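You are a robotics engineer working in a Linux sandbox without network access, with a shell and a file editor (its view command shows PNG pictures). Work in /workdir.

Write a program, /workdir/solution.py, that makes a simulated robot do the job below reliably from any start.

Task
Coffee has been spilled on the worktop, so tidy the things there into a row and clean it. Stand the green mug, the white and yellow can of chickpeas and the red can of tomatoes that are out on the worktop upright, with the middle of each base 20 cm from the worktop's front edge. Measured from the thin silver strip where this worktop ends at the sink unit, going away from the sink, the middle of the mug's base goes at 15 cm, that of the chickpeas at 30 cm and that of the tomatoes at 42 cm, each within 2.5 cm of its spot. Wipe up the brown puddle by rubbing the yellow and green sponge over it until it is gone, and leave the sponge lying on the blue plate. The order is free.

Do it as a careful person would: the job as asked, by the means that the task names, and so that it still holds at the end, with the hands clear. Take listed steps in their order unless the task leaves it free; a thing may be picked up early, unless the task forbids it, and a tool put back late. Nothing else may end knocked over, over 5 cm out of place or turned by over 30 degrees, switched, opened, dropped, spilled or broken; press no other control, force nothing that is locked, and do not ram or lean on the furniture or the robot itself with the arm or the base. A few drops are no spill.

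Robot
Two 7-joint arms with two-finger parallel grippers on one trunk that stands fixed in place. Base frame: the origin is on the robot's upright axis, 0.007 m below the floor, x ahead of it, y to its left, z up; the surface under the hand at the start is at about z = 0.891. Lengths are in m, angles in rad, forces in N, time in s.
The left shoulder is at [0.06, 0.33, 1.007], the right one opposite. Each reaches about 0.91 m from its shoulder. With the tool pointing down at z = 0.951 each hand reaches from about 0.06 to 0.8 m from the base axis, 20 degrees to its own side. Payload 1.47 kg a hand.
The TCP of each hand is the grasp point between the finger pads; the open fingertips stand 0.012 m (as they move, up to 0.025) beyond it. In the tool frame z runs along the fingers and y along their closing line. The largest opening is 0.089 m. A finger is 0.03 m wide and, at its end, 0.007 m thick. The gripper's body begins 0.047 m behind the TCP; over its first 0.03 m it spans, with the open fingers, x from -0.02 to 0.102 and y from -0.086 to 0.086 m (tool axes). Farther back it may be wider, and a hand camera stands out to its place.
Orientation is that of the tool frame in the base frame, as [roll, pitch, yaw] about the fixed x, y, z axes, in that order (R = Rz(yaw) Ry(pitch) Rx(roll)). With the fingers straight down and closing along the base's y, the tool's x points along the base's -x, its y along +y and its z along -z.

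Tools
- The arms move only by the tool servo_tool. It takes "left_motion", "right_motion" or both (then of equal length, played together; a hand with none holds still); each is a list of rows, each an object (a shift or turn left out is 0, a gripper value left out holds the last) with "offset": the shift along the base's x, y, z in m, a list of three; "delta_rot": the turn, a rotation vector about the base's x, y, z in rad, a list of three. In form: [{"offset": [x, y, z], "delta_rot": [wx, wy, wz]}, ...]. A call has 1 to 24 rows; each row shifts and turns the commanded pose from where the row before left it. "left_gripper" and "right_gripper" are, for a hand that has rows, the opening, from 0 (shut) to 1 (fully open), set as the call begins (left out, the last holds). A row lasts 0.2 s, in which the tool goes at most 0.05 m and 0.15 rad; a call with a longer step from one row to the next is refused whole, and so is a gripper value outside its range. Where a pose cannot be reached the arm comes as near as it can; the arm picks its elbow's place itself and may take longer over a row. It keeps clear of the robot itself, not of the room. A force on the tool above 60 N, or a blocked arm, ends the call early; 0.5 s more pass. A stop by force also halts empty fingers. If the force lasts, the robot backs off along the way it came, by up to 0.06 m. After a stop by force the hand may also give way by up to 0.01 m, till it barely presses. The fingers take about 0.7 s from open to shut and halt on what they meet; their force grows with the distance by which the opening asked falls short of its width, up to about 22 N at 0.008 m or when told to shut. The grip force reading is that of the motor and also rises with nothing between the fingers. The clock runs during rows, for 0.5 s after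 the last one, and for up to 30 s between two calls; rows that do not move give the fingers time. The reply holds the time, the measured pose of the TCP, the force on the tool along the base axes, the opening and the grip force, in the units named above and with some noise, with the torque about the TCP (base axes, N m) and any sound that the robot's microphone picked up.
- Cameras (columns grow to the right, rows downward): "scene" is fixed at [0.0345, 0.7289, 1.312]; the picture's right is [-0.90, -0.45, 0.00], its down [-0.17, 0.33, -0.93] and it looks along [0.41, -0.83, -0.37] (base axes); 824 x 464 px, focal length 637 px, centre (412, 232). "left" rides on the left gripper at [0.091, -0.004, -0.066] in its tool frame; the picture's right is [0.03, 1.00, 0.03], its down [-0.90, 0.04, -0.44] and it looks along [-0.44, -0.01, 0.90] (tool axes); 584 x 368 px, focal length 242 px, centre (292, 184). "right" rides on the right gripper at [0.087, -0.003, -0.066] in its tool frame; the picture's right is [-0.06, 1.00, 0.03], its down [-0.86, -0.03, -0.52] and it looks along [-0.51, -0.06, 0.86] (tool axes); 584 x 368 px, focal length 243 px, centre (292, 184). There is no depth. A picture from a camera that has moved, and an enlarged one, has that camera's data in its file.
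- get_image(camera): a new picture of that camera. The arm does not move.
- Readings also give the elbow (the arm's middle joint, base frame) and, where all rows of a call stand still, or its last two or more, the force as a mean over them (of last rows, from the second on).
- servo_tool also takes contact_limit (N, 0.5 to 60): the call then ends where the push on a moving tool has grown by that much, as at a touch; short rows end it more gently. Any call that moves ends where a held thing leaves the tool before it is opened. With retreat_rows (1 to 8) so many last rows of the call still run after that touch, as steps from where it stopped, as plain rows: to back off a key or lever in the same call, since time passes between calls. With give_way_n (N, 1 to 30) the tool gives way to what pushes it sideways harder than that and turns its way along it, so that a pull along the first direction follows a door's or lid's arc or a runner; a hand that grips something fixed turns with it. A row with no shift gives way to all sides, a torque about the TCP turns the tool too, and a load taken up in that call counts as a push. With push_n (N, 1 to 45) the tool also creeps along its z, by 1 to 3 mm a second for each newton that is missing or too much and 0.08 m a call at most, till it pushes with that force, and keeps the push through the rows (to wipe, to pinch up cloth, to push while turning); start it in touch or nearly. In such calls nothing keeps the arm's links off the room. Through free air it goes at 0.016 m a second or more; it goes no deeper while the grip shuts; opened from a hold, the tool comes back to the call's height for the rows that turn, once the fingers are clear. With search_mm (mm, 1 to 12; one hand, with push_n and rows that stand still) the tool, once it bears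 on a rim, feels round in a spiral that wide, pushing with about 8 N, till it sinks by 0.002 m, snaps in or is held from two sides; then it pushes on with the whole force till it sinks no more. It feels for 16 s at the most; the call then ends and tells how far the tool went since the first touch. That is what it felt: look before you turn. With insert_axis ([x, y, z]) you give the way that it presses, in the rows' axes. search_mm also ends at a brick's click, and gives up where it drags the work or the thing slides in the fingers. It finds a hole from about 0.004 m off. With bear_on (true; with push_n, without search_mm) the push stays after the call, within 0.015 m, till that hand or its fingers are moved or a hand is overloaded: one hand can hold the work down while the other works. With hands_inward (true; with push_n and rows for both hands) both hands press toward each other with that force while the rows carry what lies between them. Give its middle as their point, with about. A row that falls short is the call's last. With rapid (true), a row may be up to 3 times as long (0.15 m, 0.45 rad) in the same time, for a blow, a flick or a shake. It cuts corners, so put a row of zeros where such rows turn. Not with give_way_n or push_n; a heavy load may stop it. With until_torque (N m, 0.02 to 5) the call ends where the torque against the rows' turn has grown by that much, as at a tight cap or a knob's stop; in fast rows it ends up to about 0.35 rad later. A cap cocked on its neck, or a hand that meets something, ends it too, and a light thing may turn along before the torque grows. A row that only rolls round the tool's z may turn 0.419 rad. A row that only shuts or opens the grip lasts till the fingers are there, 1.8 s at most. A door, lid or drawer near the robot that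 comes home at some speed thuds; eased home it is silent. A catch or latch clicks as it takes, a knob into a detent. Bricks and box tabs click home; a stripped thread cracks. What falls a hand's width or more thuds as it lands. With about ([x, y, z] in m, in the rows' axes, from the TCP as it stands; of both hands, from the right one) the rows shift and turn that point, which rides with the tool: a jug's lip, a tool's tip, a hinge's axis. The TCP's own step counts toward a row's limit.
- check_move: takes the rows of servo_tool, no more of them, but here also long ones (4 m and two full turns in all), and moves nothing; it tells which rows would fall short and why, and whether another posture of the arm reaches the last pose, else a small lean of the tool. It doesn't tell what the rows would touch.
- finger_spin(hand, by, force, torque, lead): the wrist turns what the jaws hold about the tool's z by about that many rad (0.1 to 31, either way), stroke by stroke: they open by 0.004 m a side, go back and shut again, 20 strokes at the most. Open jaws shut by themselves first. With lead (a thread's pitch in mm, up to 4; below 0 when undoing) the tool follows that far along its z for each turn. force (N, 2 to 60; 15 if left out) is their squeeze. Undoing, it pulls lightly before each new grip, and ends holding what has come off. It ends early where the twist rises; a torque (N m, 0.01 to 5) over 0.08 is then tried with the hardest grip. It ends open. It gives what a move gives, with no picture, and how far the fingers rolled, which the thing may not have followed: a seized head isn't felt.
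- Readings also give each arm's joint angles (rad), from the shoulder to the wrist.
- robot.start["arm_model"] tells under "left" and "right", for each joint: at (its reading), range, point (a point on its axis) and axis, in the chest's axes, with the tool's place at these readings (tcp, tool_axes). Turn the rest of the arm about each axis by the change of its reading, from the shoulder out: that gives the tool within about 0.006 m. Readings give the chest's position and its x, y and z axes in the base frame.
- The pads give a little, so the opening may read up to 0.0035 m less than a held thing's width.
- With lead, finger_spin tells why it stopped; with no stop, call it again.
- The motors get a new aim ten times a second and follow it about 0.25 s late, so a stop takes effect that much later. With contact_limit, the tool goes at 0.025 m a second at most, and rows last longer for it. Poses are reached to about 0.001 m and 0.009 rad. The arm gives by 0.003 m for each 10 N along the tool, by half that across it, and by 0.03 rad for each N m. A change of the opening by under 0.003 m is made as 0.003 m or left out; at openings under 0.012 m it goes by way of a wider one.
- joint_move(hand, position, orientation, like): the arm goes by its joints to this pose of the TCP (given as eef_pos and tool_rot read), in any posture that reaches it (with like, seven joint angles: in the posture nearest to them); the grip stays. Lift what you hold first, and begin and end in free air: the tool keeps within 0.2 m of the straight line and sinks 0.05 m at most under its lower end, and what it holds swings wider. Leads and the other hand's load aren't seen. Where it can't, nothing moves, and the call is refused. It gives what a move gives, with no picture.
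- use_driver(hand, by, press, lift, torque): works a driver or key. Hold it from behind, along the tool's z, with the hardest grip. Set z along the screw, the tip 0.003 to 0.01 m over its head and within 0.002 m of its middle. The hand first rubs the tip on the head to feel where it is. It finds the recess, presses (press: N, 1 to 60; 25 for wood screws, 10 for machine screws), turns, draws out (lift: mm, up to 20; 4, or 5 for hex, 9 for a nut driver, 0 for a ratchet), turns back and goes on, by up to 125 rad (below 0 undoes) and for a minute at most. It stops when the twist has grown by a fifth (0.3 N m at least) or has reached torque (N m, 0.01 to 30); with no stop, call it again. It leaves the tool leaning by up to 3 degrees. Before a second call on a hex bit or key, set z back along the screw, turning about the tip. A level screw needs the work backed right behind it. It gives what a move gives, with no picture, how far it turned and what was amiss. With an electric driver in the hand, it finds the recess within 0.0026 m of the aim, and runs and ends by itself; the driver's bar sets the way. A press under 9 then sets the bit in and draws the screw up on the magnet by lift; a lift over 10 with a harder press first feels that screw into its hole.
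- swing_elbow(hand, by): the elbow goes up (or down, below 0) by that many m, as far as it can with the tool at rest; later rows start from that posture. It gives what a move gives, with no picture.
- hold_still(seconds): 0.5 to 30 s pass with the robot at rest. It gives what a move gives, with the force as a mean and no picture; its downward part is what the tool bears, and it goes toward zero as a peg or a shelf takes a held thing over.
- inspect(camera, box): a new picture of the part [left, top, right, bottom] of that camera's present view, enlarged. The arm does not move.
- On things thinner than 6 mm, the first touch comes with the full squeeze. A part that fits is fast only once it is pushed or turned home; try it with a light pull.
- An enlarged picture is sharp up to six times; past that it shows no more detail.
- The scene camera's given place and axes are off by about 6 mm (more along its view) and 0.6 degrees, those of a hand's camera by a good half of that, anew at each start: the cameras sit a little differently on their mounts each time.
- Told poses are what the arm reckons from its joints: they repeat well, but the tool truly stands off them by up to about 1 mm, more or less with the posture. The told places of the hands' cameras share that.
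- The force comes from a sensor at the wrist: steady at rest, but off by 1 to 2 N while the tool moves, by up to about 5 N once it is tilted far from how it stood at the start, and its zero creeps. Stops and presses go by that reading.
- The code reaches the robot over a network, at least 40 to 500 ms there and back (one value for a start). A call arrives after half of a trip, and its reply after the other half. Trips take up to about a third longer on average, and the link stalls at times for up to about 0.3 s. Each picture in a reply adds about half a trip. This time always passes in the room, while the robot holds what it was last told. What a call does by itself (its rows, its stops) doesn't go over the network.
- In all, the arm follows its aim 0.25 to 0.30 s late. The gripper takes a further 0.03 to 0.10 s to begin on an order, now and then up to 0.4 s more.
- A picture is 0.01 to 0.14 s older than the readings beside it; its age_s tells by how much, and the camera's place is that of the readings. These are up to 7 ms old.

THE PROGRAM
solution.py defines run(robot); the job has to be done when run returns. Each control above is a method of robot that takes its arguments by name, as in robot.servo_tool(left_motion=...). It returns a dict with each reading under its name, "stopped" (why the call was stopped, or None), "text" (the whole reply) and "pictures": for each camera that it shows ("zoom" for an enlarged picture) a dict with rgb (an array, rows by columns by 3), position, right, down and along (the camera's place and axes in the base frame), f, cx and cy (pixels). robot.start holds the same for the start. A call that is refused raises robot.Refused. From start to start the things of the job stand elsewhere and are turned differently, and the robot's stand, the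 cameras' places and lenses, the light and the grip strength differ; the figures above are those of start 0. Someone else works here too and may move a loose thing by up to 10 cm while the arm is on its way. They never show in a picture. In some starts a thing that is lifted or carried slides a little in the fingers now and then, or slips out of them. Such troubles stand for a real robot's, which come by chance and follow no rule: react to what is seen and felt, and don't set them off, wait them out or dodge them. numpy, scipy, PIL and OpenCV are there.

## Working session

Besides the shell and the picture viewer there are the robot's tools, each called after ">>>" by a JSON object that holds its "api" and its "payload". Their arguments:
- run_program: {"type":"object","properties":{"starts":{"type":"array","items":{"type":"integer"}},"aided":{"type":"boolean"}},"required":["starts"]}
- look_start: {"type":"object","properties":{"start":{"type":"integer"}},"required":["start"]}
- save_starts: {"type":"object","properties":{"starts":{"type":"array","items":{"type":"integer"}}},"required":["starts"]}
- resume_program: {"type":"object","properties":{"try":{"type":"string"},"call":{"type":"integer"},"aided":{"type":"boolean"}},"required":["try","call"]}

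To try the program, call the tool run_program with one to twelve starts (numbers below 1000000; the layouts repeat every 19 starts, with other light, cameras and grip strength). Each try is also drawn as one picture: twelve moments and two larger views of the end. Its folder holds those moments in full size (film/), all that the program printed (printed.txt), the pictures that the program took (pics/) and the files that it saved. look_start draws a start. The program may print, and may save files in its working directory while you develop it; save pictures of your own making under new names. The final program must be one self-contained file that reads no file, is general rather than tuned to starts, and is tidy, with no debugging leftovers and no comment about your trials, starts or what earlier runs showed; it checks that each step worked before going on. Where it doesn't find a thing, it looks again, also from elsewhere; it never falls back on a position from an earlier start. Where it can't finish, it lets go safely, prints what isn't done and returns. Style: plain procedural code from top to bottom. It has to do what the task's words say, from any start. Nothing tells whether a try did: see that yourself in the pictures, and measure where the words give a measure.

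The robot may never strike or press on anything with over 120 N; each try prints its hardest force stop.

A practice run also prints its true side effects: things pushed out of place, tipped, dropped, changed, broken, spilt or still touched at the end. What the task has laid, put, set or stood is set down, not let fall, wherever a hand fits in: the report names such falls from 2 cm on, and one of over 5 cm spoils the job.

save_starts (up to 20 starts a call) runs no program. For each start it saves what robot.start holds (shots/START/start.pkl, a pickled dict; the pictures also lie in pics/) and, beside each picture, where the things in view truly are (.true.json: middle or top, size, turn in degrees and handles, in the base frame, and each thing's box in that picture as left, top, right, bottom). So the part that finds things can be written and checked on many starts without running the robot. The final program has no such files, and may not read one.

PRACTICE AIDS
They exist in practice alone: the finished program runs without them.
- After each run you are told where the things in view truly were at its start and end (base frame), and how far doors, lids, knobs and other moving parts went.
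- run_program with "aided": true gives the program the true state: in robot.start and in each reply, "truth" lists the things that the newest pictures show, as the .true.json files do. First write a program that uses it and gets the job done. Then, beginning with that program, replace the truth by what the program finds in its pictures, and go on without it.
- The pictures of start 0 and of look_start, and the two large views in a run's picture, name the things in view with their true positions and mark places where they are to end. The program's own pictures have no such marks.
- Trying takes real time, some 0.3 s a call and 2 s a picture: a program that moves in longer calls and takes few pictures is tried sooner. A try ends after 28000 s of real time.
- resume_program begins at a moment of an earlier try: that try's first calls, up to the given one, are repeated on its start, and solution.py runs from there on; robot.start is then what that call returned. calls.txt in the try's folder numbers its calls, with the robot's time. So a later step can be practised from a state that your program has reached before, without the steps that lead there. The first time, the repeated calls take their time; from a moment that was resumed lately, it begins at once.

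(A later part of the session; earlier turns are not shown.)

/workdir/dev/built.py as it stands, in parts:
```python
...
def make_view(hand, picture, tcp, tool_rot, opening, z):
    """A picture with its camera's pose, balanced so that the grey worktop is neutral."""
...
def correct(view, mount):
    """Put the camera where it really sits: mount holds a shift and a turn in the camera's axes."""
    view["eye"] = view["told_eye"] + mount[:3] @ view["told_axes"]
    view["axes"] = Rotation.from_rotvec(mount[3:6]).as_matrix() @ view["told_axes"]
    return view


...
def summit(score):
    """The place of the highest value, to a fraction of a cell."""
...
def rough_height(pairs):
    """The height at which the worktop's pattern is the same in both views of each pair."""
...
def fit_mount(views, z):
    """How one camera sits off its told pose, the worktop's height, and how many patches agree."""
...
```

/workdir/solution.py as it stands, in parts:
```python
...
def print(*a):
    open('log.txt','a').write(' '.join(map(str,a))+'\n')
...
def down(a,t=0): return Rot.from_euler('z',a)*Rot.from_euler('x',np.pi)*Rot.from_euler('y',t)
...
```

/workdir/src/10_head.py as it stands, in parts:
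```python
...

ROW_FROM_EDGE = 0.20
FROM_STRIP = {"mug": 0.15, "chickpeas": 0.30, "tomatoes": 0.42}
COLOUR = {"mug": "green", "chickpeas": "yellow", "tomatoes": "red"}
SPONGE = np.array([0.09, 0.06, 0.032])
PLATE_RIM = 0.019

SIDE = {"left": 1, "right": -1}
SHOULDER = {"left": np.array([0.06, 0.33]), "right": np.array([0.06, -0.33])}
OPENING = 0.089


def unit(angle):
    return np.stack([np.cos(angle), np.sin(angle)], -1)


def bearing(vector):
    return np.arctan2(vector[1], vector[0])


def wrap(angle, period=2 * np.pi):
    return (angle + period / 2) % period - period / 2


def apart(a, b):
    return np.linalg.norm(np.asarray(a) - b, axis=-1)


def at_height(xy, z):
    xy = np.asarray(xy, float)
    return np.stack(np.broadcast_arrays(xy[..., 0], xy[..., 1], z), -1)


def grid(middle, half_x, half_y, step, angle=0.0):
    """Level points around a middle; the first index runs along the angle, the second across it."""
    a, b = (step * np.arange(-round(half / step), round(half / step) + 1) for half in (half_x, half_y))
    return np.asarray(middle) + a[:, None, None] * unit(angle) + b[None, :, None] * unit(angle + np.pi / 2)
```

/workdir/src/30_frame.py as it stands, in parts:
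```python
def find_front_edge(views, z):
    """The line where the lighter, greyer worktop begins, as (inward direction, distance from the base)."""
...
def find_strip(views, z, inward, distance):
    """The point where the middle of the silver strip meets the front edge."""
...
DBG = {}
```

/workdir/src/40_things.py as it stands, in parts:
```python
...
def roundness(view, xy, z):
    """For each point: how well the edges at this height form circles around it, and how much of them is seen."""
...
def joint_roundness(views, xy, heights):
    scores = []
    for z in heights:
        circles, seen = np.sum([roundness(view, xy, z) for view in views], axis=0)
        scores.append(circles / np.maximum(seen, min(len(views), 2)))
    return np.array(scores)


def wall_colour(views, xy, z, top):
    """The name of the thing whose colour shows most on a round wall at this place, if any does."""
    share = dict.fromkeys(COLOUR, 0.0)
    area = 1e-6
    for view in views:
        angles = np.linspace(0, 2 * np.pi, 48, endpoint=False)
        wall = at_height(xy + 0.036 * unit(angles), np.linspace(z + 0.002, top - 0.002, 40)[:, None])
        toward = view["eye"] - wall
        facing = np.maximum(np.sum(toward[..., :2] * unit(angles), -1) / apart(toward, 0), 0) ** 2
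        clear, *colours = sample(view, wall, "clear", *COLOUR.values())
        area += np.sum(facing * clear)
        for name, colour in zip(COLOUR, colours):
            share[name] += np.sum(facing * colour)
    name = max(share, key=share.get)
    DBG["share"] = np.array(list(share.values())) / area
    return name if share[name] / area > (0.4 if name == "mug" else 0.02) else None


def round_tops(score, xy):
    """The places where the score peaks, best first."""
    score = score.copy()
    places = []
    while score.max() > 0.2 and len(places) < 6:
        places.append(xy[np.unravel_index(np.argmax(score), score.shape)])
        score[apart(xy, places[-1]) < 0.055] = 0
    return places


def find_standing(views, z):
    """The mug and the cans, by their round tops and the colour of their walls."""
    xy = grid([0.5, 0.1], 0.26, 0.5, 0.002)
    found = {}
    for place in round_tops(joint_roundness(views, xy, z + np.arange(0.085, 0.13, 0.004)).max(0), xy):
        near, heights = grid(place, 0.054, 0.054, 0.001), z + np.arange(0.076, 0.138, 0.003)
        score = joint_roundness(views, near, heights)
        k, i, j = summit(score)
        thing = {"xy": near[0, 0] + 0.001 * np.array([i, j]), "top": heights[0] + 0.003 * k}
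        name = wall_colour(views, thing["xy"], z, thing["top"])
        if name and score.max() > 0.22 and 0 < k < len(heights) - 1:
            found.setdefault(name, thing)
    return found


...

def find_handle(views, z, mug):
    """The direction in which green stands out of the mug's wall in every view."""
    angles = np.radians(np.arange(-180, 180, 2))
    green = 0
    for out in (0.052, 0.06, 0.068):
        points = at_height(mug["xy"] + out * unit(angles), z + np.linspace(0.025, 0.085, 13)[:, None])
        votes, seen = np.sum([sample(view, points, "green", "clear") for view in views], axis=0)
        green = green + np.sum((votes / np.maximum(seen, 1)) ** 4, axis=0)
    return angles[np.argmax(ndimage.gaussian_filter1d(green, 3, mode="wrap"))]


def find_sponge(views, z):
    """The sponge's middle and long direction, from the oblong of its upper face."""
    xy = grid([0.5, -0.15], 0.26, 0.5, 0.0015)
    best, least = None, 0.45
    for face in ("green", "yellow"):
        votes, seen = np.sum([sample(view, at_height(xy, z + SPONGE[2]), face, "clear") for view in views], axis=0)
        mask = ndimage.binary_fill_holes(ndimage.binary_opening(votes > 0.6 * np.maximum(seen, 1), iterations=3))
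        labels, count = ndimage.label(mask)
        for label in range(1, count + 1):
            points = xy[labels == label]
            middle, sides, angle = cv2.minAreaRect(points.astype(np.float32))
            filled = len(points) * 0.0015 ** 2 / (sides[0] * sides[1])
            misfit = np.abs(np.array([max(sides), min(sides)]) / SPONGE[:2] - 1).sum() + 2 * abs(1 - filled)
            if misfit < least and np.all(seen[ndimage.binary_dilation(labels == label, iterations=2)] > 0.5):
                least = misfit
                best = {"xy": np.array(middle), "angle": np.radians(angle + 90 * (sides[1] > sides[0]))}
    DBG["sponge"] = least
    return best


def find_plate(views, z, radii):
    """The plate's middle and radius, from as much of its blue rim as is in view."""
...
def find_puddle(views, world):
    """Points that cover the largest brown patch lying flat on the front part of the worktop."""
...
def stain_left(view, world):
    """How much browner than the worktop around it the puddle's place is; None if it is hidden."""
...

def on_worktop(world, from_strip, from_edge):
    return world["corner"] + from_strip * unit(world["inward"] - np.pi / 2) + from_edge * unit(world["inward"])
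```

View /workdir/dev/g.png

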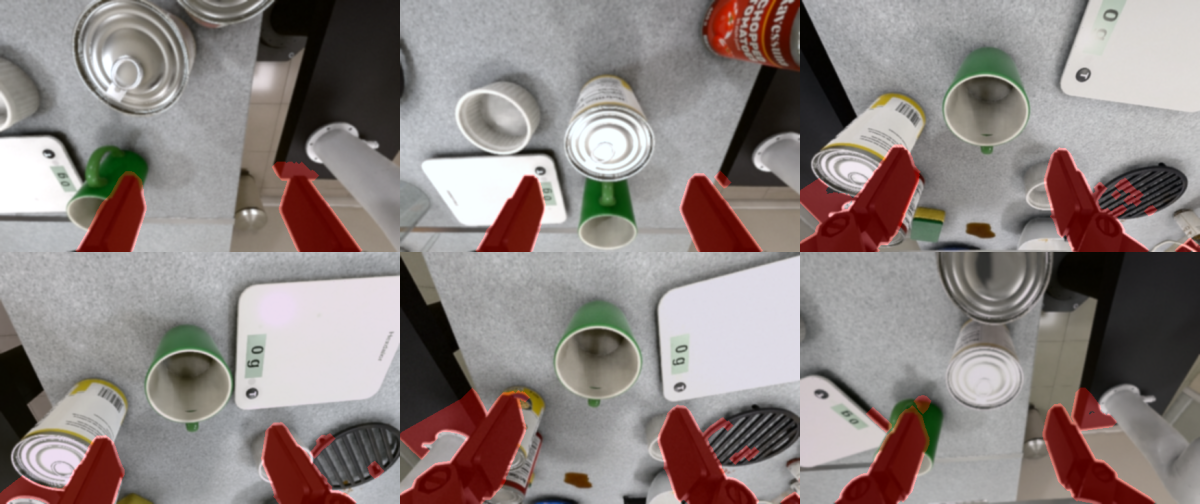

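```bash
cd /workdir && python3 - <<'E'
import re
s=open('src/40_things.py').read()
a=s.index('def round_tops');b=s.index('def find_handle')
s=s[:a]+'''def find_standing(views, z, tops):
    """The mug and the cans, by their round tops and the colour of their walls; tops holds known heights."""
    xy = grid([0.5, 0.1], 0.26, 0.5, 0.002)
    heights = list(tops.values()) if len(tops) == len(COLOUR) else z + np.arange(0.085, 0.13, 0.004)
    rough = joint_roundness(views, xy, heights).max(0)
    found = {}
    for _ in range(6):
        if len(found) == len(COLOUR) or rough.max() < 0.12:
            break
        place = xy[np.unravel_index(np.argmax(rough), rough.shape)]
        rough[apart(xy, place) < 0.055] = 0
        name = wall_colour(views, place, z, z + 0.105)
        if name is None or name in found:
            continue
        near = grid(place, 0.06, 0.06, 0.001)
        heights = [tops[name]] if name in tops else z + np.arange(0.076, 0.138, 0.003)
        score = joint_roundness(views, near, heights)
        k, i, j = summit(score)
        DBG[name] = score.max()
        if score.max() > 0.2 and (name in tops or 0 < k < len(heights) - 1):
            found[name] = {"xy": near[0, 0] + 0.001 * np.array([i, j]), "top": heights[0] + 0.003 * k, "angle": 0.0}
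    if "mug" in found:
        found["mug"]["angle"] = find_handle(views, z, found["mug"]["xy"])
    return found


def recheck_top(view, thing):
    """Whether the view covers a mug's or can's top, and its middle if it is still about there."""
    near = grid(thing["xy"], 0.06, 0.06, 0.001)
    score, seen = (values[45:-45, 45:-45] for values in roundness(view, near, thing["top"]))
    xy = near[45, 45] + 0.001 * summit(score)
    DBG["re"] = score.max()
    return seen.min() > 0.9, xy if score.max() > 0.2 and apart(xy, thing["xy"]) < 0.013 else None


'''+s[b:]
# find_handle goes before find_standing
a=s.index('def find_handle');b=s.index('def find_sponge');h=s[a:b];s=s[:a]+s[b:]
h=h.replace('z, mug)','z, xy)').replace('mug["xy"]','xy')
s=s.replace('def find_standing',h+'def find_standing')
s=s.replace('(0.4 if name == "mug" else 0.02)','(0.3 if name == "mug" else 0.02)').replace("np.maximum(seen, min(len(views), 2))","np.maximum(seen, 1.5)")
a=s.index('def on_worktop');ow=s[a:];s=s[:a]
open('src/40_things.py','w').write(s)
open('src/30_frame.py','a').write(ow)
s=open('src/10_head.py').read()
a=s.index('ROW_FROM_EDGE');b=s.index('def unit')
s=s[:a]+'''ROW_FROM_EDGE = 0.20
FROM_STRIP = {"mug": 0.15, "chickpeas": 0.30, "tomatoes": 0.42}
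NEAR_ENOUGH = 0.01
CLEAN = 0.022                   # brown tint that can't be told from the worktop's own shading

COLOUR = {"mug": "green", "chickpeas": "yellow", "tomatoes": "red"}
WIDEST_RADIUS = 0.041
SPONGE = np.array([0.09, 0.06, 0.032])
PLATE_RIM = 0.019
USUAL_HEIGHT = 0.89             # only to aim the first pictures; the real height is measured

SIDE = {"left": 1, "right": -1}
SHOULDER = {"left": np.array([0.06, 0.33]), "right": np.array([0.06, -0.33])}
EASY_REACH = 0.61
WRIST_RANGE = 2.65              # of the heading, to either side of the direction from the shoulder
OPENING = 0.089
CAN_GRIP, SPONGE_GRIP = 0.052, 0.043
GRIP_DEPTH = 0.027              # of the grasp point under a can's lid or the mug's rim
LIFT = 0.018
TRAVEL_HEIGHT = 0.2
RUB_FORCE, RUB_RADIUS, RUB_ROUNDS = 6.0, 0.02, 6

# Viewpoints: left hand's x and y, right hand's x and y, height over the worktop, heading, tilt.
FRONT_VIEWPOINTS = [((0.38, 0.28), (0.38, -0.08), 0.28, np.pi, 0.0),
                    ((0.42, 0.10), (0.42, -0.28), 0.28, np.pi, 0.0)]
SIDE_VIEWPOINTS = [((0.46, 0.24), (0.46, -0.18), 0.26, np.pi / 2, 0.45)]
TOP_VIEWPOINTS = [((0.48, 0.12), (0.48, -0.28), 0.28, 0.0, 0.0),
                  ((0.55, 0.21), (0.55, -0.17), 0.27, 0.0, 0.42),
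                  ((0.46, 0.31), (0.46, -0.04), 0.30, 0.0, 0.3)]


class Setback(Exception):
    """A step did not go as planned; the hand lets go and the robot looks at everything again."""


'''+s[b:]
open('src/10_head.py','w').write(s)
E
cat > src/50_move.py <<'E'
# ---------------------------------------------------------------- moving

def tcp(state, hand):
    return np.array(state[hand + "_eef_pos"])


def attitude(heading, tilt):
    return Rotation.from_euler("ZXY", [heading, np.pi, tilt])


def heading_of(state, hand):
    """The hand's heading, counted through the side on which the wrist joint is free to turn."""
    closing = Rotation.from_euler("xyz", state[hand + "_tool_rot"]).apply([0, 1, 0])
    rough = bearing(tcp(state, hand) - state[hand + "_elbow"]) + SIDE[hand] * state[hand + "_joint angles"][6]
    return rough + wrap(bearing(closing) + np.pi / 2 - rough)


def move_hands(robot, state, goals, step=0.04, **options):
    """Go straight to each hand's (position, heading, tilt); tells whether the move ran to its end."""
    now, count = {}, 1
    for hand, (position, heading, tilt) in goals.items():
        turn = Rotation.from_euler("xyz", state[hand + "_tool_rot"])
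        angles = np.array([heading_of(state, hand), np.arcsin(turn.as_matrix()[2, 0])])
        now[hand] = turn, angles
        count = max(count, int(apart(position, tcp(state, hand)) / step) + 1,
                    int(apart(angles, [heading, tilt]) / 0.14) + 1)
    rows = {hand + "_motion": [] for hand in goals}
    for hand, (position, heading, tilt) in goals.items():
        turn, angles = now[hand]
        for between in np.linspace(angles, [heading, tilt], count + 1)[1:]:
            rows[hand + "_motion"].append({"offset": ((position - tcp(state, hand)) / count).tolist(),
                                           "delta_rot": (attitude(*between) * turn.inv()).as_rotvec().tolist()})
            turn = attitude(*between)
    for first in range(0, count, 24):
        state.update(robot.servo_tool(**{key: some[first:first + 24] for key, some in rows.items()}, **options))
        if state["stopped"]:
            return False
    return True


def move(robot, state, hand, xy, z, heading, step=0.04, **options):
    """Take one hand to a pose with the fingers down, and make sure that it got there."""
    goal = at_height(xy, z)
    if not move_hands(robot, state, {hand: (goal, heading, 0.0)}, step, **options):
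        raise Setback(f"the {hand} hand was stopped on its way")
    if apart(tcp(state, hand), goal) > 0.008:
        raise Setback(f"the {hand} hand did not reach its place")


def move_vertically(robot, state, hand, z, step, **options):
    goal = at_height(tcp(state, hand)[:2], z), heading_of(state, hand), 0.0
    return move_hands(robot, state, {hand: goal}, step, **options)


def set_grip(robot, state, hand, opening):
    state.update(robot.servo_tool(**{hand + "_motion": [{}], hand + "_gripper": opening / OPENING}))


def holds(state, hand):
    return state[hand + "_grip_force"] > 2.5 and 0.035 < state[hand + "_grip_width"] < OPENING - 0.002


def let_go(robot, state, world, hand):
    """Lower whatever the hand holds until it rests, open the fingers and rise clear of it."""
    if holds(state, hand):
        soft = state[hand + "_grip_width"] < SPONGE[1]
        move_vertically(robot, state, hand, world["z"] + 0.022, 0.003, contact_limit=3.5 if soft else 6.0)
    for _ in range(3):
        if state[hand + "_grip_width"] < OPENING - 0.002:
            set_grip(robot, state, hand, OPENING)
    if tcp(state, hand)[2] < world["z"] + 0.15:
        move_vertically(robot, state, hand, world["z"] + 0.16, 0.012)


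# ---------------------------------------------------------------- looking

def look(robot, state, world, *hands):
    """Pictures from the hands' cameras, once the arms have come to rest."""
    state.update(robot.hold_still(seconds=0.5))
    views = []
    for hand in hands:
        picture = robot.get_image(camera=hand)["pictures"][hand]
        view = make_view(hand, picture, tcp(state, hand), state[hand + "_tool_rot"],
                         state[hand + "_grip_width"], world["z"])
        views.append(correct(view, world["mounts"][hand]))
    return views


def look_from(robot, state, world, viewpoints, shift):
    low = {hand: (at_height(0.9 * tcp(state, hand)[:2] + 0.1 * SHOULDER[hand], world["z"] + TRAVEL_HEIGHT),
                  heading_of(state, hand), 0.0)
           for hand in SIDE if tcp(state, hand)[2] < world["z"] + TRAVEL_HEIGHT - 0.01}
    if low:
        move_hands(robot, state, low)
    way = {hand: np.sign(heading_of(state, hand)) if abs(heading_of(state, hand)) > 3 else -SIDE[hand]
           for hand in SIDE}
    views = []
    for *places, height, heading, tilt in viewpoints:
        move_hands(robot, state, {hand: (at_height(shift + xy, world["z"] + height), way[hand] * heading, tilt)
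                                  for hand, xy in zip(SIDE, places)})
        views += look(robot, state, world, *SIDE)
    return views


def other_shift(attempt):
    """A different displacement of the viewpoints for each further attempt."""
    return 0.03 * min(attempt, 1) * unit(2.1 * attempt)


def survey(robot, state, world):
    """Calibrate both cameras and measure the worktop and the puddle. Returns the views that it took."""
    for attempt in range(3):
        views = look_from(robot, state, world, FRONT_VIEWPOINTS, other_shift(attempt))
        world["z"] = rough_height([views[0::2], views[1::2]])
        views += look_from(robot, state, world, SIDE_VIEWPOINTS + TOP_VIEWPOINTS, other_shift(attempt))
        mounts, heights, agreeing = zip(*(fit_mount(views[i::2], world["z"]) for i in range(2)))
        DBG["cal"] = (heights, agreeing)
        if min(agreeing) < 60 or np.ptp(heights) > 0.012:
            continue
        world["z"] = np.mean(heights)
        for hand, mount, height, level in zip(SIDE, mounts, heights, views):
            world["mounts"][hand] = mount + np.append(level["told_axes"][:, 2] * (world["z"] - height), [0, 0, 0])
        for view in views:
            correct(view, world["mounts"][view["hand"]])
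        edge = find_front_edge(views, world["z"])
        corner = edge and find_strip(views[0::2], world["z"], *edge)
        if corner is None:
            continue
        world.update(inward=edge[0], corner=corner)
        world["puddle"] = find_puddle(views, world)
        return views
    return None


def note_things(world, views):
    """Replace what is known of the things by what the views show; tells whether all were found."""
    things = find_standing(views, world["z"], world["tops"])
    world["tops"].update({name: thing["top"] for name, thing in things.items()})
    things["sponge"] = find_sponge(views, world["z"])
    things["plate"] = find_plate(views, world["z"], np.arange(0.085, 0.115, 0.002))
    world["things"] = {name: thing for name, thing in things.items() if thing}
    if world["puddle"] is None:
        world["puddle"] = find_puddle(views, world)
    elif world["rubbed"]:
        stains = [stain_left(view, world) for view in views if view["hand"] == "right"]
        DBG["stains"] = stains
        stains = [stain for stain in stains if stain is not None]
        if not stains:
            return False
        world["clean"] = min(stains) < CLEAN
    return len(world["things"]) == len(COLOUR) + 2 and world["puddle"] is not None


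def look_around(robot, state, world):
    """Find all things anew, from more and other viewpoints if one of them is missing."""
    shift = on_worktop(world, 0.39, 0.13) - [0.5, 0.0]
    for attempt in range(3):
        viewpoints = FRONT_VIEWPOINTS + SIDE_VIEWPOINTS + TOP_VIEWPOINTS if attempt else TOP_VIEWPOINTS
        if note_things(world, look_from(robot, state, world, viewpoints, 0.6 * shift + other_shift(attempt))):
            return


def look_closely(robot, state, world, hand, name):
    """Measure a thing under the hand again, and check that the others in view have stayed put."""
    view, = look(robot, state, world, hand)
    things = world["things"]
    for other in COLOUR.keys() & things.keys() - {name}:
        covered, xy = recheck_top(view, things[other])
        if covered and xy is None and apart(things[other]["xy"], view["eye"][:2]) < view["eye"][2] - things[other]["top"]:
            raise Setback(f"the {other} is no longer where it stood")
    if name == "sponge":
        seen = find_sponge([view], sponge_base(world))
    else:
        xy = recheck_top(view, things[name])[1]
        seen = None if xy is None else {"xy": xy}
    if seen is None or apart(seen["xy"], things[name]["xy"]) > 0.02:
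        raise Setback(f"the {name} is no longer where it was")
    change = seen["xy"] - things[name]["xy"]
    things[name].update(seen)
    return change


E
cat > src/60_plan.py <<'E'
# ---------------------------------------------------------------- planning
# Things and the hand are sets of upright cylinders: rows of x, y, radius and height. The height is
# that of the top for what stands on the worktop, and that of the underside for what the hand moves.

def spot(world, name):
    return on_worktop(world, FROM_STRIP[name], ROW_FROM_EDGE)


def sponge_base(world):
    """The height of the sponge's underside: on the worktop, in the plate's well or on its rim."""
    sponge, plate = world["things"]["sponge"], world["things"].get("plate")
    if plate is None:
        return world["z"]
    out = apart(sponge["xy"], plate["xy"]) / plate["radius"]
    return world["z"] + np.interp(out, [0.2, 0.8, 1.1, 1.3], [0.006, 0.016, 0.012, 0.0])


def outline(world, name):
    thing = world["things"][name]
    if name == "plate":
        return [[*thing["xy"], thing["radius"], world["z"] + PLATE_RIM]]
    if name == "sponge":
        return [[*(thing["xy"] + along * unit(thing["angle"])), 0.034, sponge_base(world) + SPONGE[2]]
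                for along in (-0.02, 0.02)]
    body = [[*thing["xy"], WIDEST_RADIUS, thing["top"] + 0.005]]
    handle = [[*(thing["xy"] + out * unit(thing["angle"])), 0.011, thing["top"] - 0.005] for out in (0.05, 0.068)]
    return body + handle if name == "mug" else body


def obstacles(world, *skipped):
    rows = [row for name in world["things"] if name not in skipped for row in outline(world, name)]
    return np.array(rows).reshape(-1, 4)


def hand_parts(opening):
    """The fingers, their links, the body and the camera, around the grasp point at heading 0."""
    parts = [[0.085, 0, 0.025, 0.045], [0.05, 0, 0.025, 0.07], [0, 0, 0.055, 0.075], [-0.045, 0, 0.03, 0.09]]
    for side in (-1, 1):
        parts += [[x, side * (opening / 2 + out), radius, under] for x, out, radius, under in (
            (-0.009, 0.004, 0.007, -0.02), (0.009, 0.004, 0.007, -0.02), (0, 0.007, 0.016, 0.018),
            (0, 0.023, 0.02, 0.042))]
    return np.array(parts)


def turned(xy, angle):
    return xy[..., :1] * unit(angle) + xy[..., 1:2] * unit(angle + np.pi / 2)


def room(parts, xy, z, heading, others):
    """The smallest gap between the parts and the other cylinders, for each place and heading."""
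    middles = np.asarray(xy)[..., None, :] + turned(parts, np.asarray(heading)[..., None])
    beside = apart(middles[..., None, :], others[:, :2]) - parts[:, 2:3] - others[:, 2]
    above = z + parts[:, 3:] - others[:, 3]
    return np.maximum(beside, above).min((-1, -2), initial=1.0)


def headings_at(hand, xy):
    """The headings that the wrist allows at this place."""
    middle = bearing(xy - SHOULDER[hand])
    return middle - WRIST_RANGE, middle + WRIST_RANGE


def comfort(gap):
    """A gap's worth: steep where it is small, flat from about 3 cm on."""
    return -np.exp(-np.maximum(gap, -0.05) / 0.01)


def plan_route(world, parts, start, goal, z, headings, others):
    """The best way over the worktop by one waypoint, as (worth, gap, [(place, heading), ...])."""
    vias = grid((start + goal) / 2, 0.12, 0.12, 0.04, world["inward"]).reshape(-1, 2)
    depth = (vias - world["corner"]) @ unit(world["inward"])
    vias = vias[(depth > 0.04) & (depth < ROW_FROM_EDGE + 0.01) | (apart(vias, (start + goal) / 2) < 0.001)]
    share = np.linspace(0, 1, 10)[:, None, None]
    places = np.concatenate([start + share * (vias - start), vias + share[1:] * (goal - vias)])
    gaps = room(parts, places, z, np.linspace(*headings, len(places))[:, None], others).min(0)
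    worth = comfort(gaps) - 3 * (apart(vias, start) + apart(vias, goal) - apart(start, goal))
    best = np.argmax(worth)
    detour = [(vias[best], np.mean(headings))] if apart(vias[best], (start + goal) / 2) > 0.001 else []
    return worth[best], gaps[best], detour + [(goal, headings[1])]


def plan_transfer(world, name):
    """The hand, the heading and the route with most room for taking a mug or can to its spot."""
    thing, goal, others = world["things"][name], spot(world, name), obstacles(world, name)
    start, z = thing["xy"], thing["top"] - GRIP_DEPTH
    load = np.array(outline(world, name))
    plans = []
    for hand in SIDE:
        stretch = max(apart([start, goal], SHOULDER[hand]).max() - EASY_REACH, 0)
        low, high = headings_at(hand, goal)
        for heading, turn in itertools.product(np.arange(*headings_at(hand, start), 0.13), (0, 0.6, -0.6, 1.2, -1.2)):
            askew = abs(wrap(heading - thing["angle"], np.pi)) if name == "mug" else 0.0
            if stretch > 0.05 or askew > 0.75 or not low < heading + turn < high:
                continue
            held = np.c_[turned(load[:, :2] - start, -heading), load[:, 2], np.full(len(load), world["z"] - z)]
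            worth, gap, route = plan_route(world, np.vstack([hand_parts(2 * WIDEST_RADIUS), held]), start, goal,
                                           z + LIFT, (heading, heading + turn), others)
            ends = room(hand_parts(OPENING), [start, goal], z, [heading, heading + turn], others)
            worth += comfort(ends).sum() - 20 * stretch - 0.3 * abs(turn) - 0.2 * askew - 0.02 * abs(heading)
            worth -= 0.2 * apart(goal, SHOULDER[hand])
            plans.append({"worth": worth, "gap": min(gap, ends.min()), "name": name, "hand": hand,
                          "heading": heading, "route": route})
    return max((plan for plan in plans if plan["gap"] > -0.01), key=lambda plan: plan["worth"], default=None)


def sponge_parts():
    return np.vstack([hand_parts(SPONGE_GRIP + 0.004), [[x, 0, 0.034, -SPONGE[2]] for x in (-0.02, 0.02)]])


def plan_rubbing(world, hand):
    """The heading and the loop that keep the sponge on the whole puddle and the hand off its neighbours."""
    puddle, parts, others = world["puddle"][::5], sponge_parts(), obstacles(world, "sponge")
    middle = (puddle.min(0) + puddle.max(0)) / 2
    circle = RUB_RADIUS * unit(np.linspace(0, 2 * np.pi, 10, endpoint=False))
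    loops = grid(middle, 0.015, 0.015, 0.005).reshape(-1, 1, 2) + circle
    plans = []
    for heading in np.arange(*headings_at(hand, middle), 0.13):
        under = np.all(np.abs(turned(puddle - loops[:, :, None], -heading)) < SPONGE[:2] / 2 - 0.003, -1)
        cover = np.percentile(under.mean(1), 1, axis=1) + under.mean((1, 2))
        gaps = room(parts, loops, world["z"] + SPONGE[2] - 0.005, heading, others).min(1)
        toward_dishes = np.max(turned(parts, heading) @ unit(world["inward"]) + parts[:, 2])
        worth = 2 * cover + comfort(gaps) - 10 * toward_dishes
        plans.append((worth.max(), heading, loops[np.argmax(worth)]))
    return max(plans, key=lambda plan: plan[0])[1:]


E
cat > src/70_job.py <<'E'
# ---------------------------------------------------------------- the job

def pick_up(robot, state, world, hand, name, heading, z, opening):
    """Hover over a thing until it is seen at rest between the fingers, then feel down and grip it."""
    thing, other = world["things"][name], "left" if hand == "right" else "right"
    aside = at_height([0.4, 0.42 * SIDE[other]], world["z"] + 0.26), 0.0, 0.0
    move_hands(robot, state, {other: aside, hand: (at_height(0.9 * thing["xy"] + 0.1 * SHOULDER[hand],
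                                                             world["z"] + TRAVEL_HEIGHT), heading, 0.0)})
    move(robot, state, hand, thing["xy"], world["z"] + 0.16, heading)
    look_closely(robot, state, world, hand, name)
    hover = z + (0.04 if name == "sponge" else 0.055)
    across = unit(heading + np.pi / 2)
    for sideways in (0.0, 0.003, -0.003):
        for _ in range(4):
            move(robot, state, hand, thing["xy"], hover, heading, 0.005, contact_limit=5.0)
            change = look_closely(robot, state, world, hand, name)
            if abs(change @ across) < 0.003 and apart(change, 0) < 0.006:
                break
        else:
            raise Setback(f"the {name} does not stay still")
        xy = thing["xy"] + sideways * across
        move(robot, state, hand, xy, hover - 0.004, heading)
        if move_hands(robot, state, {hand: (at_height(xy, z), heading, 0.0)}, 0.004, contact_limit=4.0):
            set_grip(robot, state, hand, opening)
            if not holds(state, hand):
                raise Setback(f"the fingers did not close on the {name}")
            return
        move_vertically(robot, state, hand, hover, 0.01)
    raise Setback(f"the fingers do not go down around the {name}")


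def carry(robot, state, hand, z, route):
    """Lift to a height and follow a route slowly, stopping where the load meets anything or slips."""
    move_vertically(robot, state, hand, z, 0.005)
    for xy, heading in route:
        if holds(state, hand):
            move(robot, state, hand, xy, z, heading, 0.01, contact_limit=4.0)
    if not holds(state, hand):
        raise Setback(f"the {hand} hand lost its hold")


def stand_on_spot(robot, state, world, plan):
    name, hand = plan["name"], plan["hand"]
    z = world["things"][name]["top"] - GRIP_DEPTH
    pick_up(robot, state, world, hand, name, plan["heading"], z, CAN_GRIP)
    carry(robot, state, hand, z + LIFT, plan["route"])
    let_go(robot, state, world, hand)


def take_sponge(robot, state, world, hand):
    sponge, z = world["things"]["sponge"], sponge_base(world) + SPONGE[2] - 0.002
    low, high = headings_at(hand, sponge["xy"])
    headings = [heading for heading in sponge["angle"] + np.pi * np.arange(-2, 3) if low < heading < high]
    gaps = room(hand_parts(OPENING), sponge["xy"], z, headings, obstacles(world, "sponge", "plate"))
    wanted = 0.0 if world["clean"] or world["puddle"] is None else plan_rubbing(world, hand)[0]
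    heading = headings[np.argmax(comfort(gaps) - 0.03 * np.abs(np.array(headings) - wanted))]
    pick_up(robot, state, world, hand, "sponge", heading, z, SPONGE_GRIP)


def carry_sponge(robot, state, world, hand, goal, heading, z):
    route = plan_route(world, sponge_parts(), tcp(state, hand)[:2], goal, z,
                       (heading_of(state, hand), heading), obstacles(world, "sponge"))[2]
    carry(robot, state, hand, z, route)


def rub_puddle(robot, state, world, hand):
    heading, loop = plan_rubbing(world, hand)
    lift = LIFT + (PLATE_RIM if sponge_base(world) > world["z"] else 0.0)
    carry_sponge(robot, state, world, hand, loop.mean(0), heading, world["z"] + SPONGE[2] + lift)
    if move_vertically(robot, state, hand, world["z"] + 0.02, 0.003, contact_limit=3.5):
        raise Setback("the sponge did not meet the worktop")
    path = np.vstack([loop.mean(0), loop, loop, loop[0], loop.mean(0)])
    rows = [{"offset": [*shift, 0.0]} for shift in np.diff(path, axis=0).tolist()]
    for _ in range(RUB_ROUNDS):
        state.update(robot.servo_tool(**{hand + "_motion": rows}, push_n=RUB_FORCE))
        if state["stopped"] or not holds(state, hand):
            raise Setback("the rubbing was cut short")
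    world["rubbed"] = True


def lay_sponge_on_plate(robot, state, world, hand):
    """Bring the sponge over the plate's middle as it is seen from there, and set it down."""
    plate, came_from = world["things"]["plate"], tcp(state, hand)
    z = came_from[2] + PLATE_RIM + LIFT + 0.003
    low, high = headings_at(hand, plate["xy"])
    heading = np.clip(heading_of(state, hand), low, high)
    sweep = -0.9 if heading > (low + high) / 2 else 0.9
    for _ in range(6):
        carry_sponge(robot, state, world, hand, plate["xy"], heading, z)
        seen = find_plate(look(robot, state, world, hand), world["z"], [plate["radius"]])
        if seen is None:
            heading = np.clip(heading + sweep, low, high)
        elif apart(seen["xy"], plate["xy"]) < 0.008:
            let_go(robot, state, world, hand)
            return
        else:
            plate.update(seen)
    carry_sponge(robot, state, world, hand, came_from[:2], heading, z)
    raise Setback("the plate is no longer where it stood")


def work_left(world):
    """What the last look showed to be still undone, in words, by name."""
    things, left = world["things"], {}
    for name in FROM_STRIP:
        if name not in things:
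            left[name] = f"the {name}: not seen standing on the worktop"
        elif apart(things[name]["xy"], spot(world, name)) > NEAR_ENOUGH:
            left[name] = f"the {name}: {100 * apart(things[name]['xy'], spot(world, name)):.1f} cm off the spot"
    if not world["clean"]:
        left["puddle"] = "the puddle: " + ("not found" if world["puddle"] is None else "not wiped away")
    if not ("sponge" in things and "plate" in things
            and apart(things["sponge"]["xy"], things["plate"]["xy"]) < 0.03):
        left["sponge"] = "the sponge: not seen lying on the plate"
    return left


def next_step(robot, state, world):
    """Do one of the things that are left; tells whether there was one that could be tried."""
    things, left = world["things"], work_left(world)
    plans = [plan_transfer(world, name) for name in FROM_STRIP if name in left and name in things]
    if any(plans):
        stand_on_spot(robot, state, world, max(filter(None, plans), key=lambda plan: min(plan["gap"], 0.015)))
        return True
    to_wipe = "puddle" in left and world["puddle"] is not None
    if "sponge" not in things or not (to_wipe or "sponge" in left and "plate" in things):
        return False
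    take_sponge(robot, state, world, "right")
    if to_wipe:
        rub_puddle(robot, state, world, "right")
    if "plate" not in things:
        raise Setback("the plate was not found")
    lay_sponge_on_plate(robot, state, world, "right")
    return True


def run(robot):
    state = dict(robot.start)
    world = {"z": USUAL_HEIGHT, "mounts": {hand: np.zeros(6) for hand in SIDE}, "tops": {}, "things": {},
             "puddle": None, "rubbed": False, "clean": False}
    DBG["world"] = world
    try:
        views = survey(robot, state, world)
        if views is None:
            print("Nothing is done: the worktop's front edge and the silver strip could not be measured.")
            return
        if not note_things(world, views):
            look_around(robot, state, world)
        for _ in range(20):
            try:
                if not next_step(robot, state, world):
                    break
            except (Setback, robot.Refused) as trouble:
                print(f"Looking again: {trouble}.")
                for hand in SIDE:
                    let_go(robot, state, world, hand)
            look_around(robot, state, world)
    except robot.Refused as refusal:
        print(f"Stopping: {refusal}")
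    left = work_left(world)
    print("Not done: " + "; ".join(left.values()) + "." if left else "Done.")
E
cat > dev/tail.py <<'E'


_run = run
def run(robot):
    import pickle, copy, time, sys
    log = open('log.txt', 'w', buffering=1); shots = []; last = dict(robot.start); notes = []
    np.set_printoptions(precision=4, suppress=True, linewidth=200, legacy='1.25')
    class Proxy:
        start = robot.start; Refused = robot.Refused
        def __getattr__(self, name):
            def call(**kw):
                r = getattr(robot, name)(**kw); last.update(r)
                f = sys._getframe(1); st = []
                while f and f.f_code.co_name != 'run': st.append(f.f_code.co_name); f = f.f_back
                tag = '/'.join(x for x in st[::-1] if x not in ('next_step', 'move_hands', 'look', 'stand_on_spot'))
                if name == 'get_image':
                    h = kw['camera']
                    shots.append(dict(hand=h, tag=tag, t=last['t'], pic=r['pictures'][h], truth=r.get('truth', []), pos=last[h + '_eef_pos'], rot=last[h + '_tool_rot'], w=last[h + '_grip_width']))
                elif name == 'servo_tool':
                    hs = [h for h in SIDE if h + '_motion' in kw]
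                    if len(hs) == 1 or r['stopped']:
                        h = hs[0]
                        log.write(f"{r['t']} {tag} {h[0]} {r[h + '_eef_pos']} {heading_of(last, h):.2f} F{r[h + '_wrist_force']} w {r[h + '_grip_width']} {r[h + '_grip_force']} {(r['stopped'] or '').replace('the force on the tool changed by as much as was asked', 'TOUCH').split('; the commanded')[0]}\n")
                r = dict(r); r.pop('truth', None)
                return r
            return call
    g = globals()
    def spy(fn, show):
        f = g.setdefault('_o_' + fn, g[fn])
        def w(*a, **k):
            t = time.process_time(); r = f(*a, **k); log.write(f"   # {fn} [{len(shots)}] {time.process_time() - t:.1f}s {show(r, *a)}\n"); return r
        w.__code__ = w.__code__.replace(co_name='look')
        g[fn] = w
    def nt(r, world, views):
        notes.append((len(shots), copy.deepcopy(world), {k: DBG.get(k) for k in (*COLOUR, 'sponge', 'plate', 'stains')}))
        return f"{r} " + ' '.join(f"{n} {t['xy']} {DBG.get(n, 0):.2f}" for n, t in world['things'].items()) + f" stains {DBG.get('stains')}"
    close = []
    def lc(r, robot, state, world, hand, name):
        close.append((len(shots) - 1, name, world['things'][name]['xy'].copy()))
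        return f"{name} {world['things'][name]['xy']} change {r} score {DBG.get('sponge' if name == 'sponge' else 're'):.2f}"
    spy('note_things', nt); spy('look_closely', lc)
    spy('plan_transfer', lambda r, *a: r and f"{r['name']} {r['hand']} gap {r['gap']:.3f} head {r['heading']:.2f} {[(p, round(h, 2)) for p, h in r['route']]}")
    spy('plan_rubbing', lambda r, w, h: f"{r[0]:.2f} {r[1].mean(0) - w['puddle'].mean(0)}")
    spy('find_plate', lambda r, *a: f"{r and r['xy']} {DBG['plate']:.2f}")
    try:
        _run(Proxy())
    finally:
        for s in shots: s['pic'] = dict(s['pic'], rgb=cv2.imencode('.png', s['pic']['rgb'])[1])
        e = DBG['edge'].max(0) if 'edge' in DBG else None
        pickle.dump(dict(shots=shots, notes=notes, close=close, cal=DBG.get('cal'), edge=e, strip=DBG.get('strip')), open('shots.pkl', 'wb'))
E
cat > dev/build.sh <<'E'
#!/bin/bash
cd /workdir
cat src/*.py dev/tail.py > solution.py; python3 -c "import solution"
E
chmod +x dev/build.sh; dev/build.sh; df -h /workdir | tail -1
```

```text
/dev/vda        252G  2.0G   80G   3% /
```

>>> {"api": "run_program", "payload": {"starts": [10,18,4], "aided": true}}

```text
start 10: the program ran to its end; ended at 257 s after 150 calls; force stops 0; side effects: none; picture: runs/006_start10/film.png
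truly, at the start (base frame, m): mug middle [0.457, 0.248, 0.951], turned -94.0 degrees; worktop end top [0.509, 0.069, 0.903], turned -94.0 degrees; can of chickpeas middle [0.472, 0.068, 0.957], turned 88.0 degrees; can of tomatoes middle [0.433, -0.079, 0.958], turned 150.0 degrees; sponge middle [0.41, -0.257, 0.92]; side plate middle [0.452, -0.432, 0.913], turned -91.0 degrees; seasoning dish middle [0.686, -0.007, 0.926], turned -133.0 degrees
truly, at the end (base frame, m): mug middle [0.585, 0.149, 0.951], turned -94.0 degrees; worktop end top [0.509, 0.069, 0.903], turned -94.0 degrees; can of chickpeas middle [0.578, 0.014, 0.957], turned 88.0 degrees; can of tomatoes middle [0.571, -0.107, 0.958], turned 150.0 degrees; sponge middle [0.454, -0.432, 0.926]; side plate middle [0.452, -0.432, 0.913], turned -91.0 degrees; seasoning dish middle [0.686, -0.007, 0.926], turned -133.0 degrees; cheese bowl middle [0.758, -0.23, 0.936], turned -134.0 degrees; kitchen scale tare button middle [0.765, 0.086, 0.922], slid to -0.0 (shut 0.0, open 0.002)
truly, parts that move: kitchen scale tare button slides from 0 (shut) to 2 (open) mm: -0 at the start, -0 to -0 on the way, -0 at the end; top drawer slides from 0 (shut) to 475 (open) mm: 0 at the start, 0 to 0 on the way, 0 at the end
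Done.

start 18: the program ran to its end; ended at 356 s after 177 calls; force stops 0; side effects: none; picture: runs/006_start18/film.png
truly, at the start (base frame, m): mug middle [0.423, 0.342, 0.948], turned -92.0 degrees; can of chickpeas middle [0.407, 0.178, 0.955], turned 165.0 degrees; can of tomatoes middle [0.422, 0.077, 0.954], turned -89.0 degrees; sponge middle [0.419, -0.063, 0.917]; side plate middle [0.453, -0.386, 0.91], turned 94.0 degrees; cheese bowl middle [0.737, -0.11, 0.933], turned -74.0 degrees; seasoning dish middle [0.688, 0.046, 0.923], turned -71.0 degrees
truly, at the end (base frame, m): mug middle [0.551, 0.244, 0.948], turned -92.0 degrees; worktop end top [0.477, 0.16, 0.9], turned -92.0 degrees; can of chickpeas middle [0.547, 0.11, 0.955], turned 165.0 degrees; can of tomatoes middle [0.544, -0.011, 0.954], turned -87.0 degrees; sponge middle [0.455, -0.388, 0.923]; side plate middle [0.453, -0.386, 0.91], turned 94.0 degrees; seasoning dish middle [0.688, 0.046, 0.923], turned -71.0 degrees; cheese bowl middle [0.737, -0.11, 0.933], turned -74.0 degrees; kitchen scale middle [0.765, 0.269, 0.909], turned -61.0 degrees
truly, parts that move: kitchen scale tare button slides from 0 (shut) to 2 (open) mm: -0 at the start, -0 to -0 on the way, -0 at the end; minus key slides from 0 (shut) to 2 (open) mm: -0 at the start, -0 to -0 on the way, -0 at the end; top drawer slides from 0 (shut) to 475 (open) mm: 0 at the start, 0 to 0 on the way, 0 at the end; plus key slides from 0 (shut) to 2 (open) mm: -0 at the start, -0 to -0 on the way, -0 at the end; heat key slides from 0 (shut) to 2 (open) mm: -0 at the start, -0 to -0 on the way, -0 at the end; power key slides from 0 (shut) to 2 (open) mm: -0 at the start, -0 to -0 on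 the way, -0 at the end; top pan unit pan drawer slides from 0 (shut) to 475 (open) mm: 0 at the start, 0 to 0 on the way, 0 at the end; second drawer slides from 0 (shut) to 475 (open) mm: 0 at the start, 0 to 0 on the way, 0 at the end
Looking again: the left hand was stopped on its way.
Done.

start 4: the program ran to its end; ended at 275 s after 151 calls; force stops 0; side effects: none; picture: runs/006_start4/film.png
truly, at the start (base frame, m): mug middle [0.391, 0.296, 0.951], turned -89.0 degrees; worktop end top [0.465, 0.18, 0.904], turned -89.0 degrees; can of chickpeas middle [0.397, 0.159, 0.96], turned 142.0 degrees; can of tomatoes middle [0.394, 0.033, 0.963], turned 112.0 degrees; sponge middle [0.401, -0.063, 0.92]; side plate middle [0.454, -0.322, 0.914], turned -91.0 degrees; cheese bowl middle [0.665, -0.13, 0.936], turned -98.0 degrees; kitchen scale tare button middle [0.642, 0.243, 0.923], slid to -0.0 (shut 0.0, open 0.002); seasoning dish middle [0.675, 0.145, 0.927], turned -99.0 degrees
truly, at the end (base frame, m): mug middle [0.536, 0.269, 0.951], turned -89.0 degrees; worktop end top [0.465, 0.18, 0.904], turned -89.0 degrees; can of chickpeas middle [0.54, 0.136, 0.96], turned 142.0 degrees; can of tomatoes middle [0.54, 0.012, 0.963], turned 111.0 degrees; sponge middle [0.456, -0.322, 0.926]; side plate middle [0.455, -0.322, 0.914], turned -91.0 degrees; kitchen scale tare button middle [0.642, 0.243, 0.923], slid to -0.0 (shut 0.0, open 0.002); cheese bowl middle [0.665, -0.13, 0.936], turned -98.0 degrees; seasoning dish middle [0.675, 0.145, 0.927], turned -99.0 degrees; kitchen scale middle [0.724, 0.303, 0.913], turned -86.0 degrees
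truly, parts that move: kitchen scale tare button slides from 0 (shut) to 2 (open) mm: -0 at the start, -0 to -0 on the way, -0 at the end; minus key slides from 0 (shut) to 2 (open) mm: -0 at the start, -0 to -0 on the way, -0 at the end; top drawer slides from 0 (shut) to 475 (open) mm: 0 at the start, 0 to 0 on the way, 0 at the end
Done.
```

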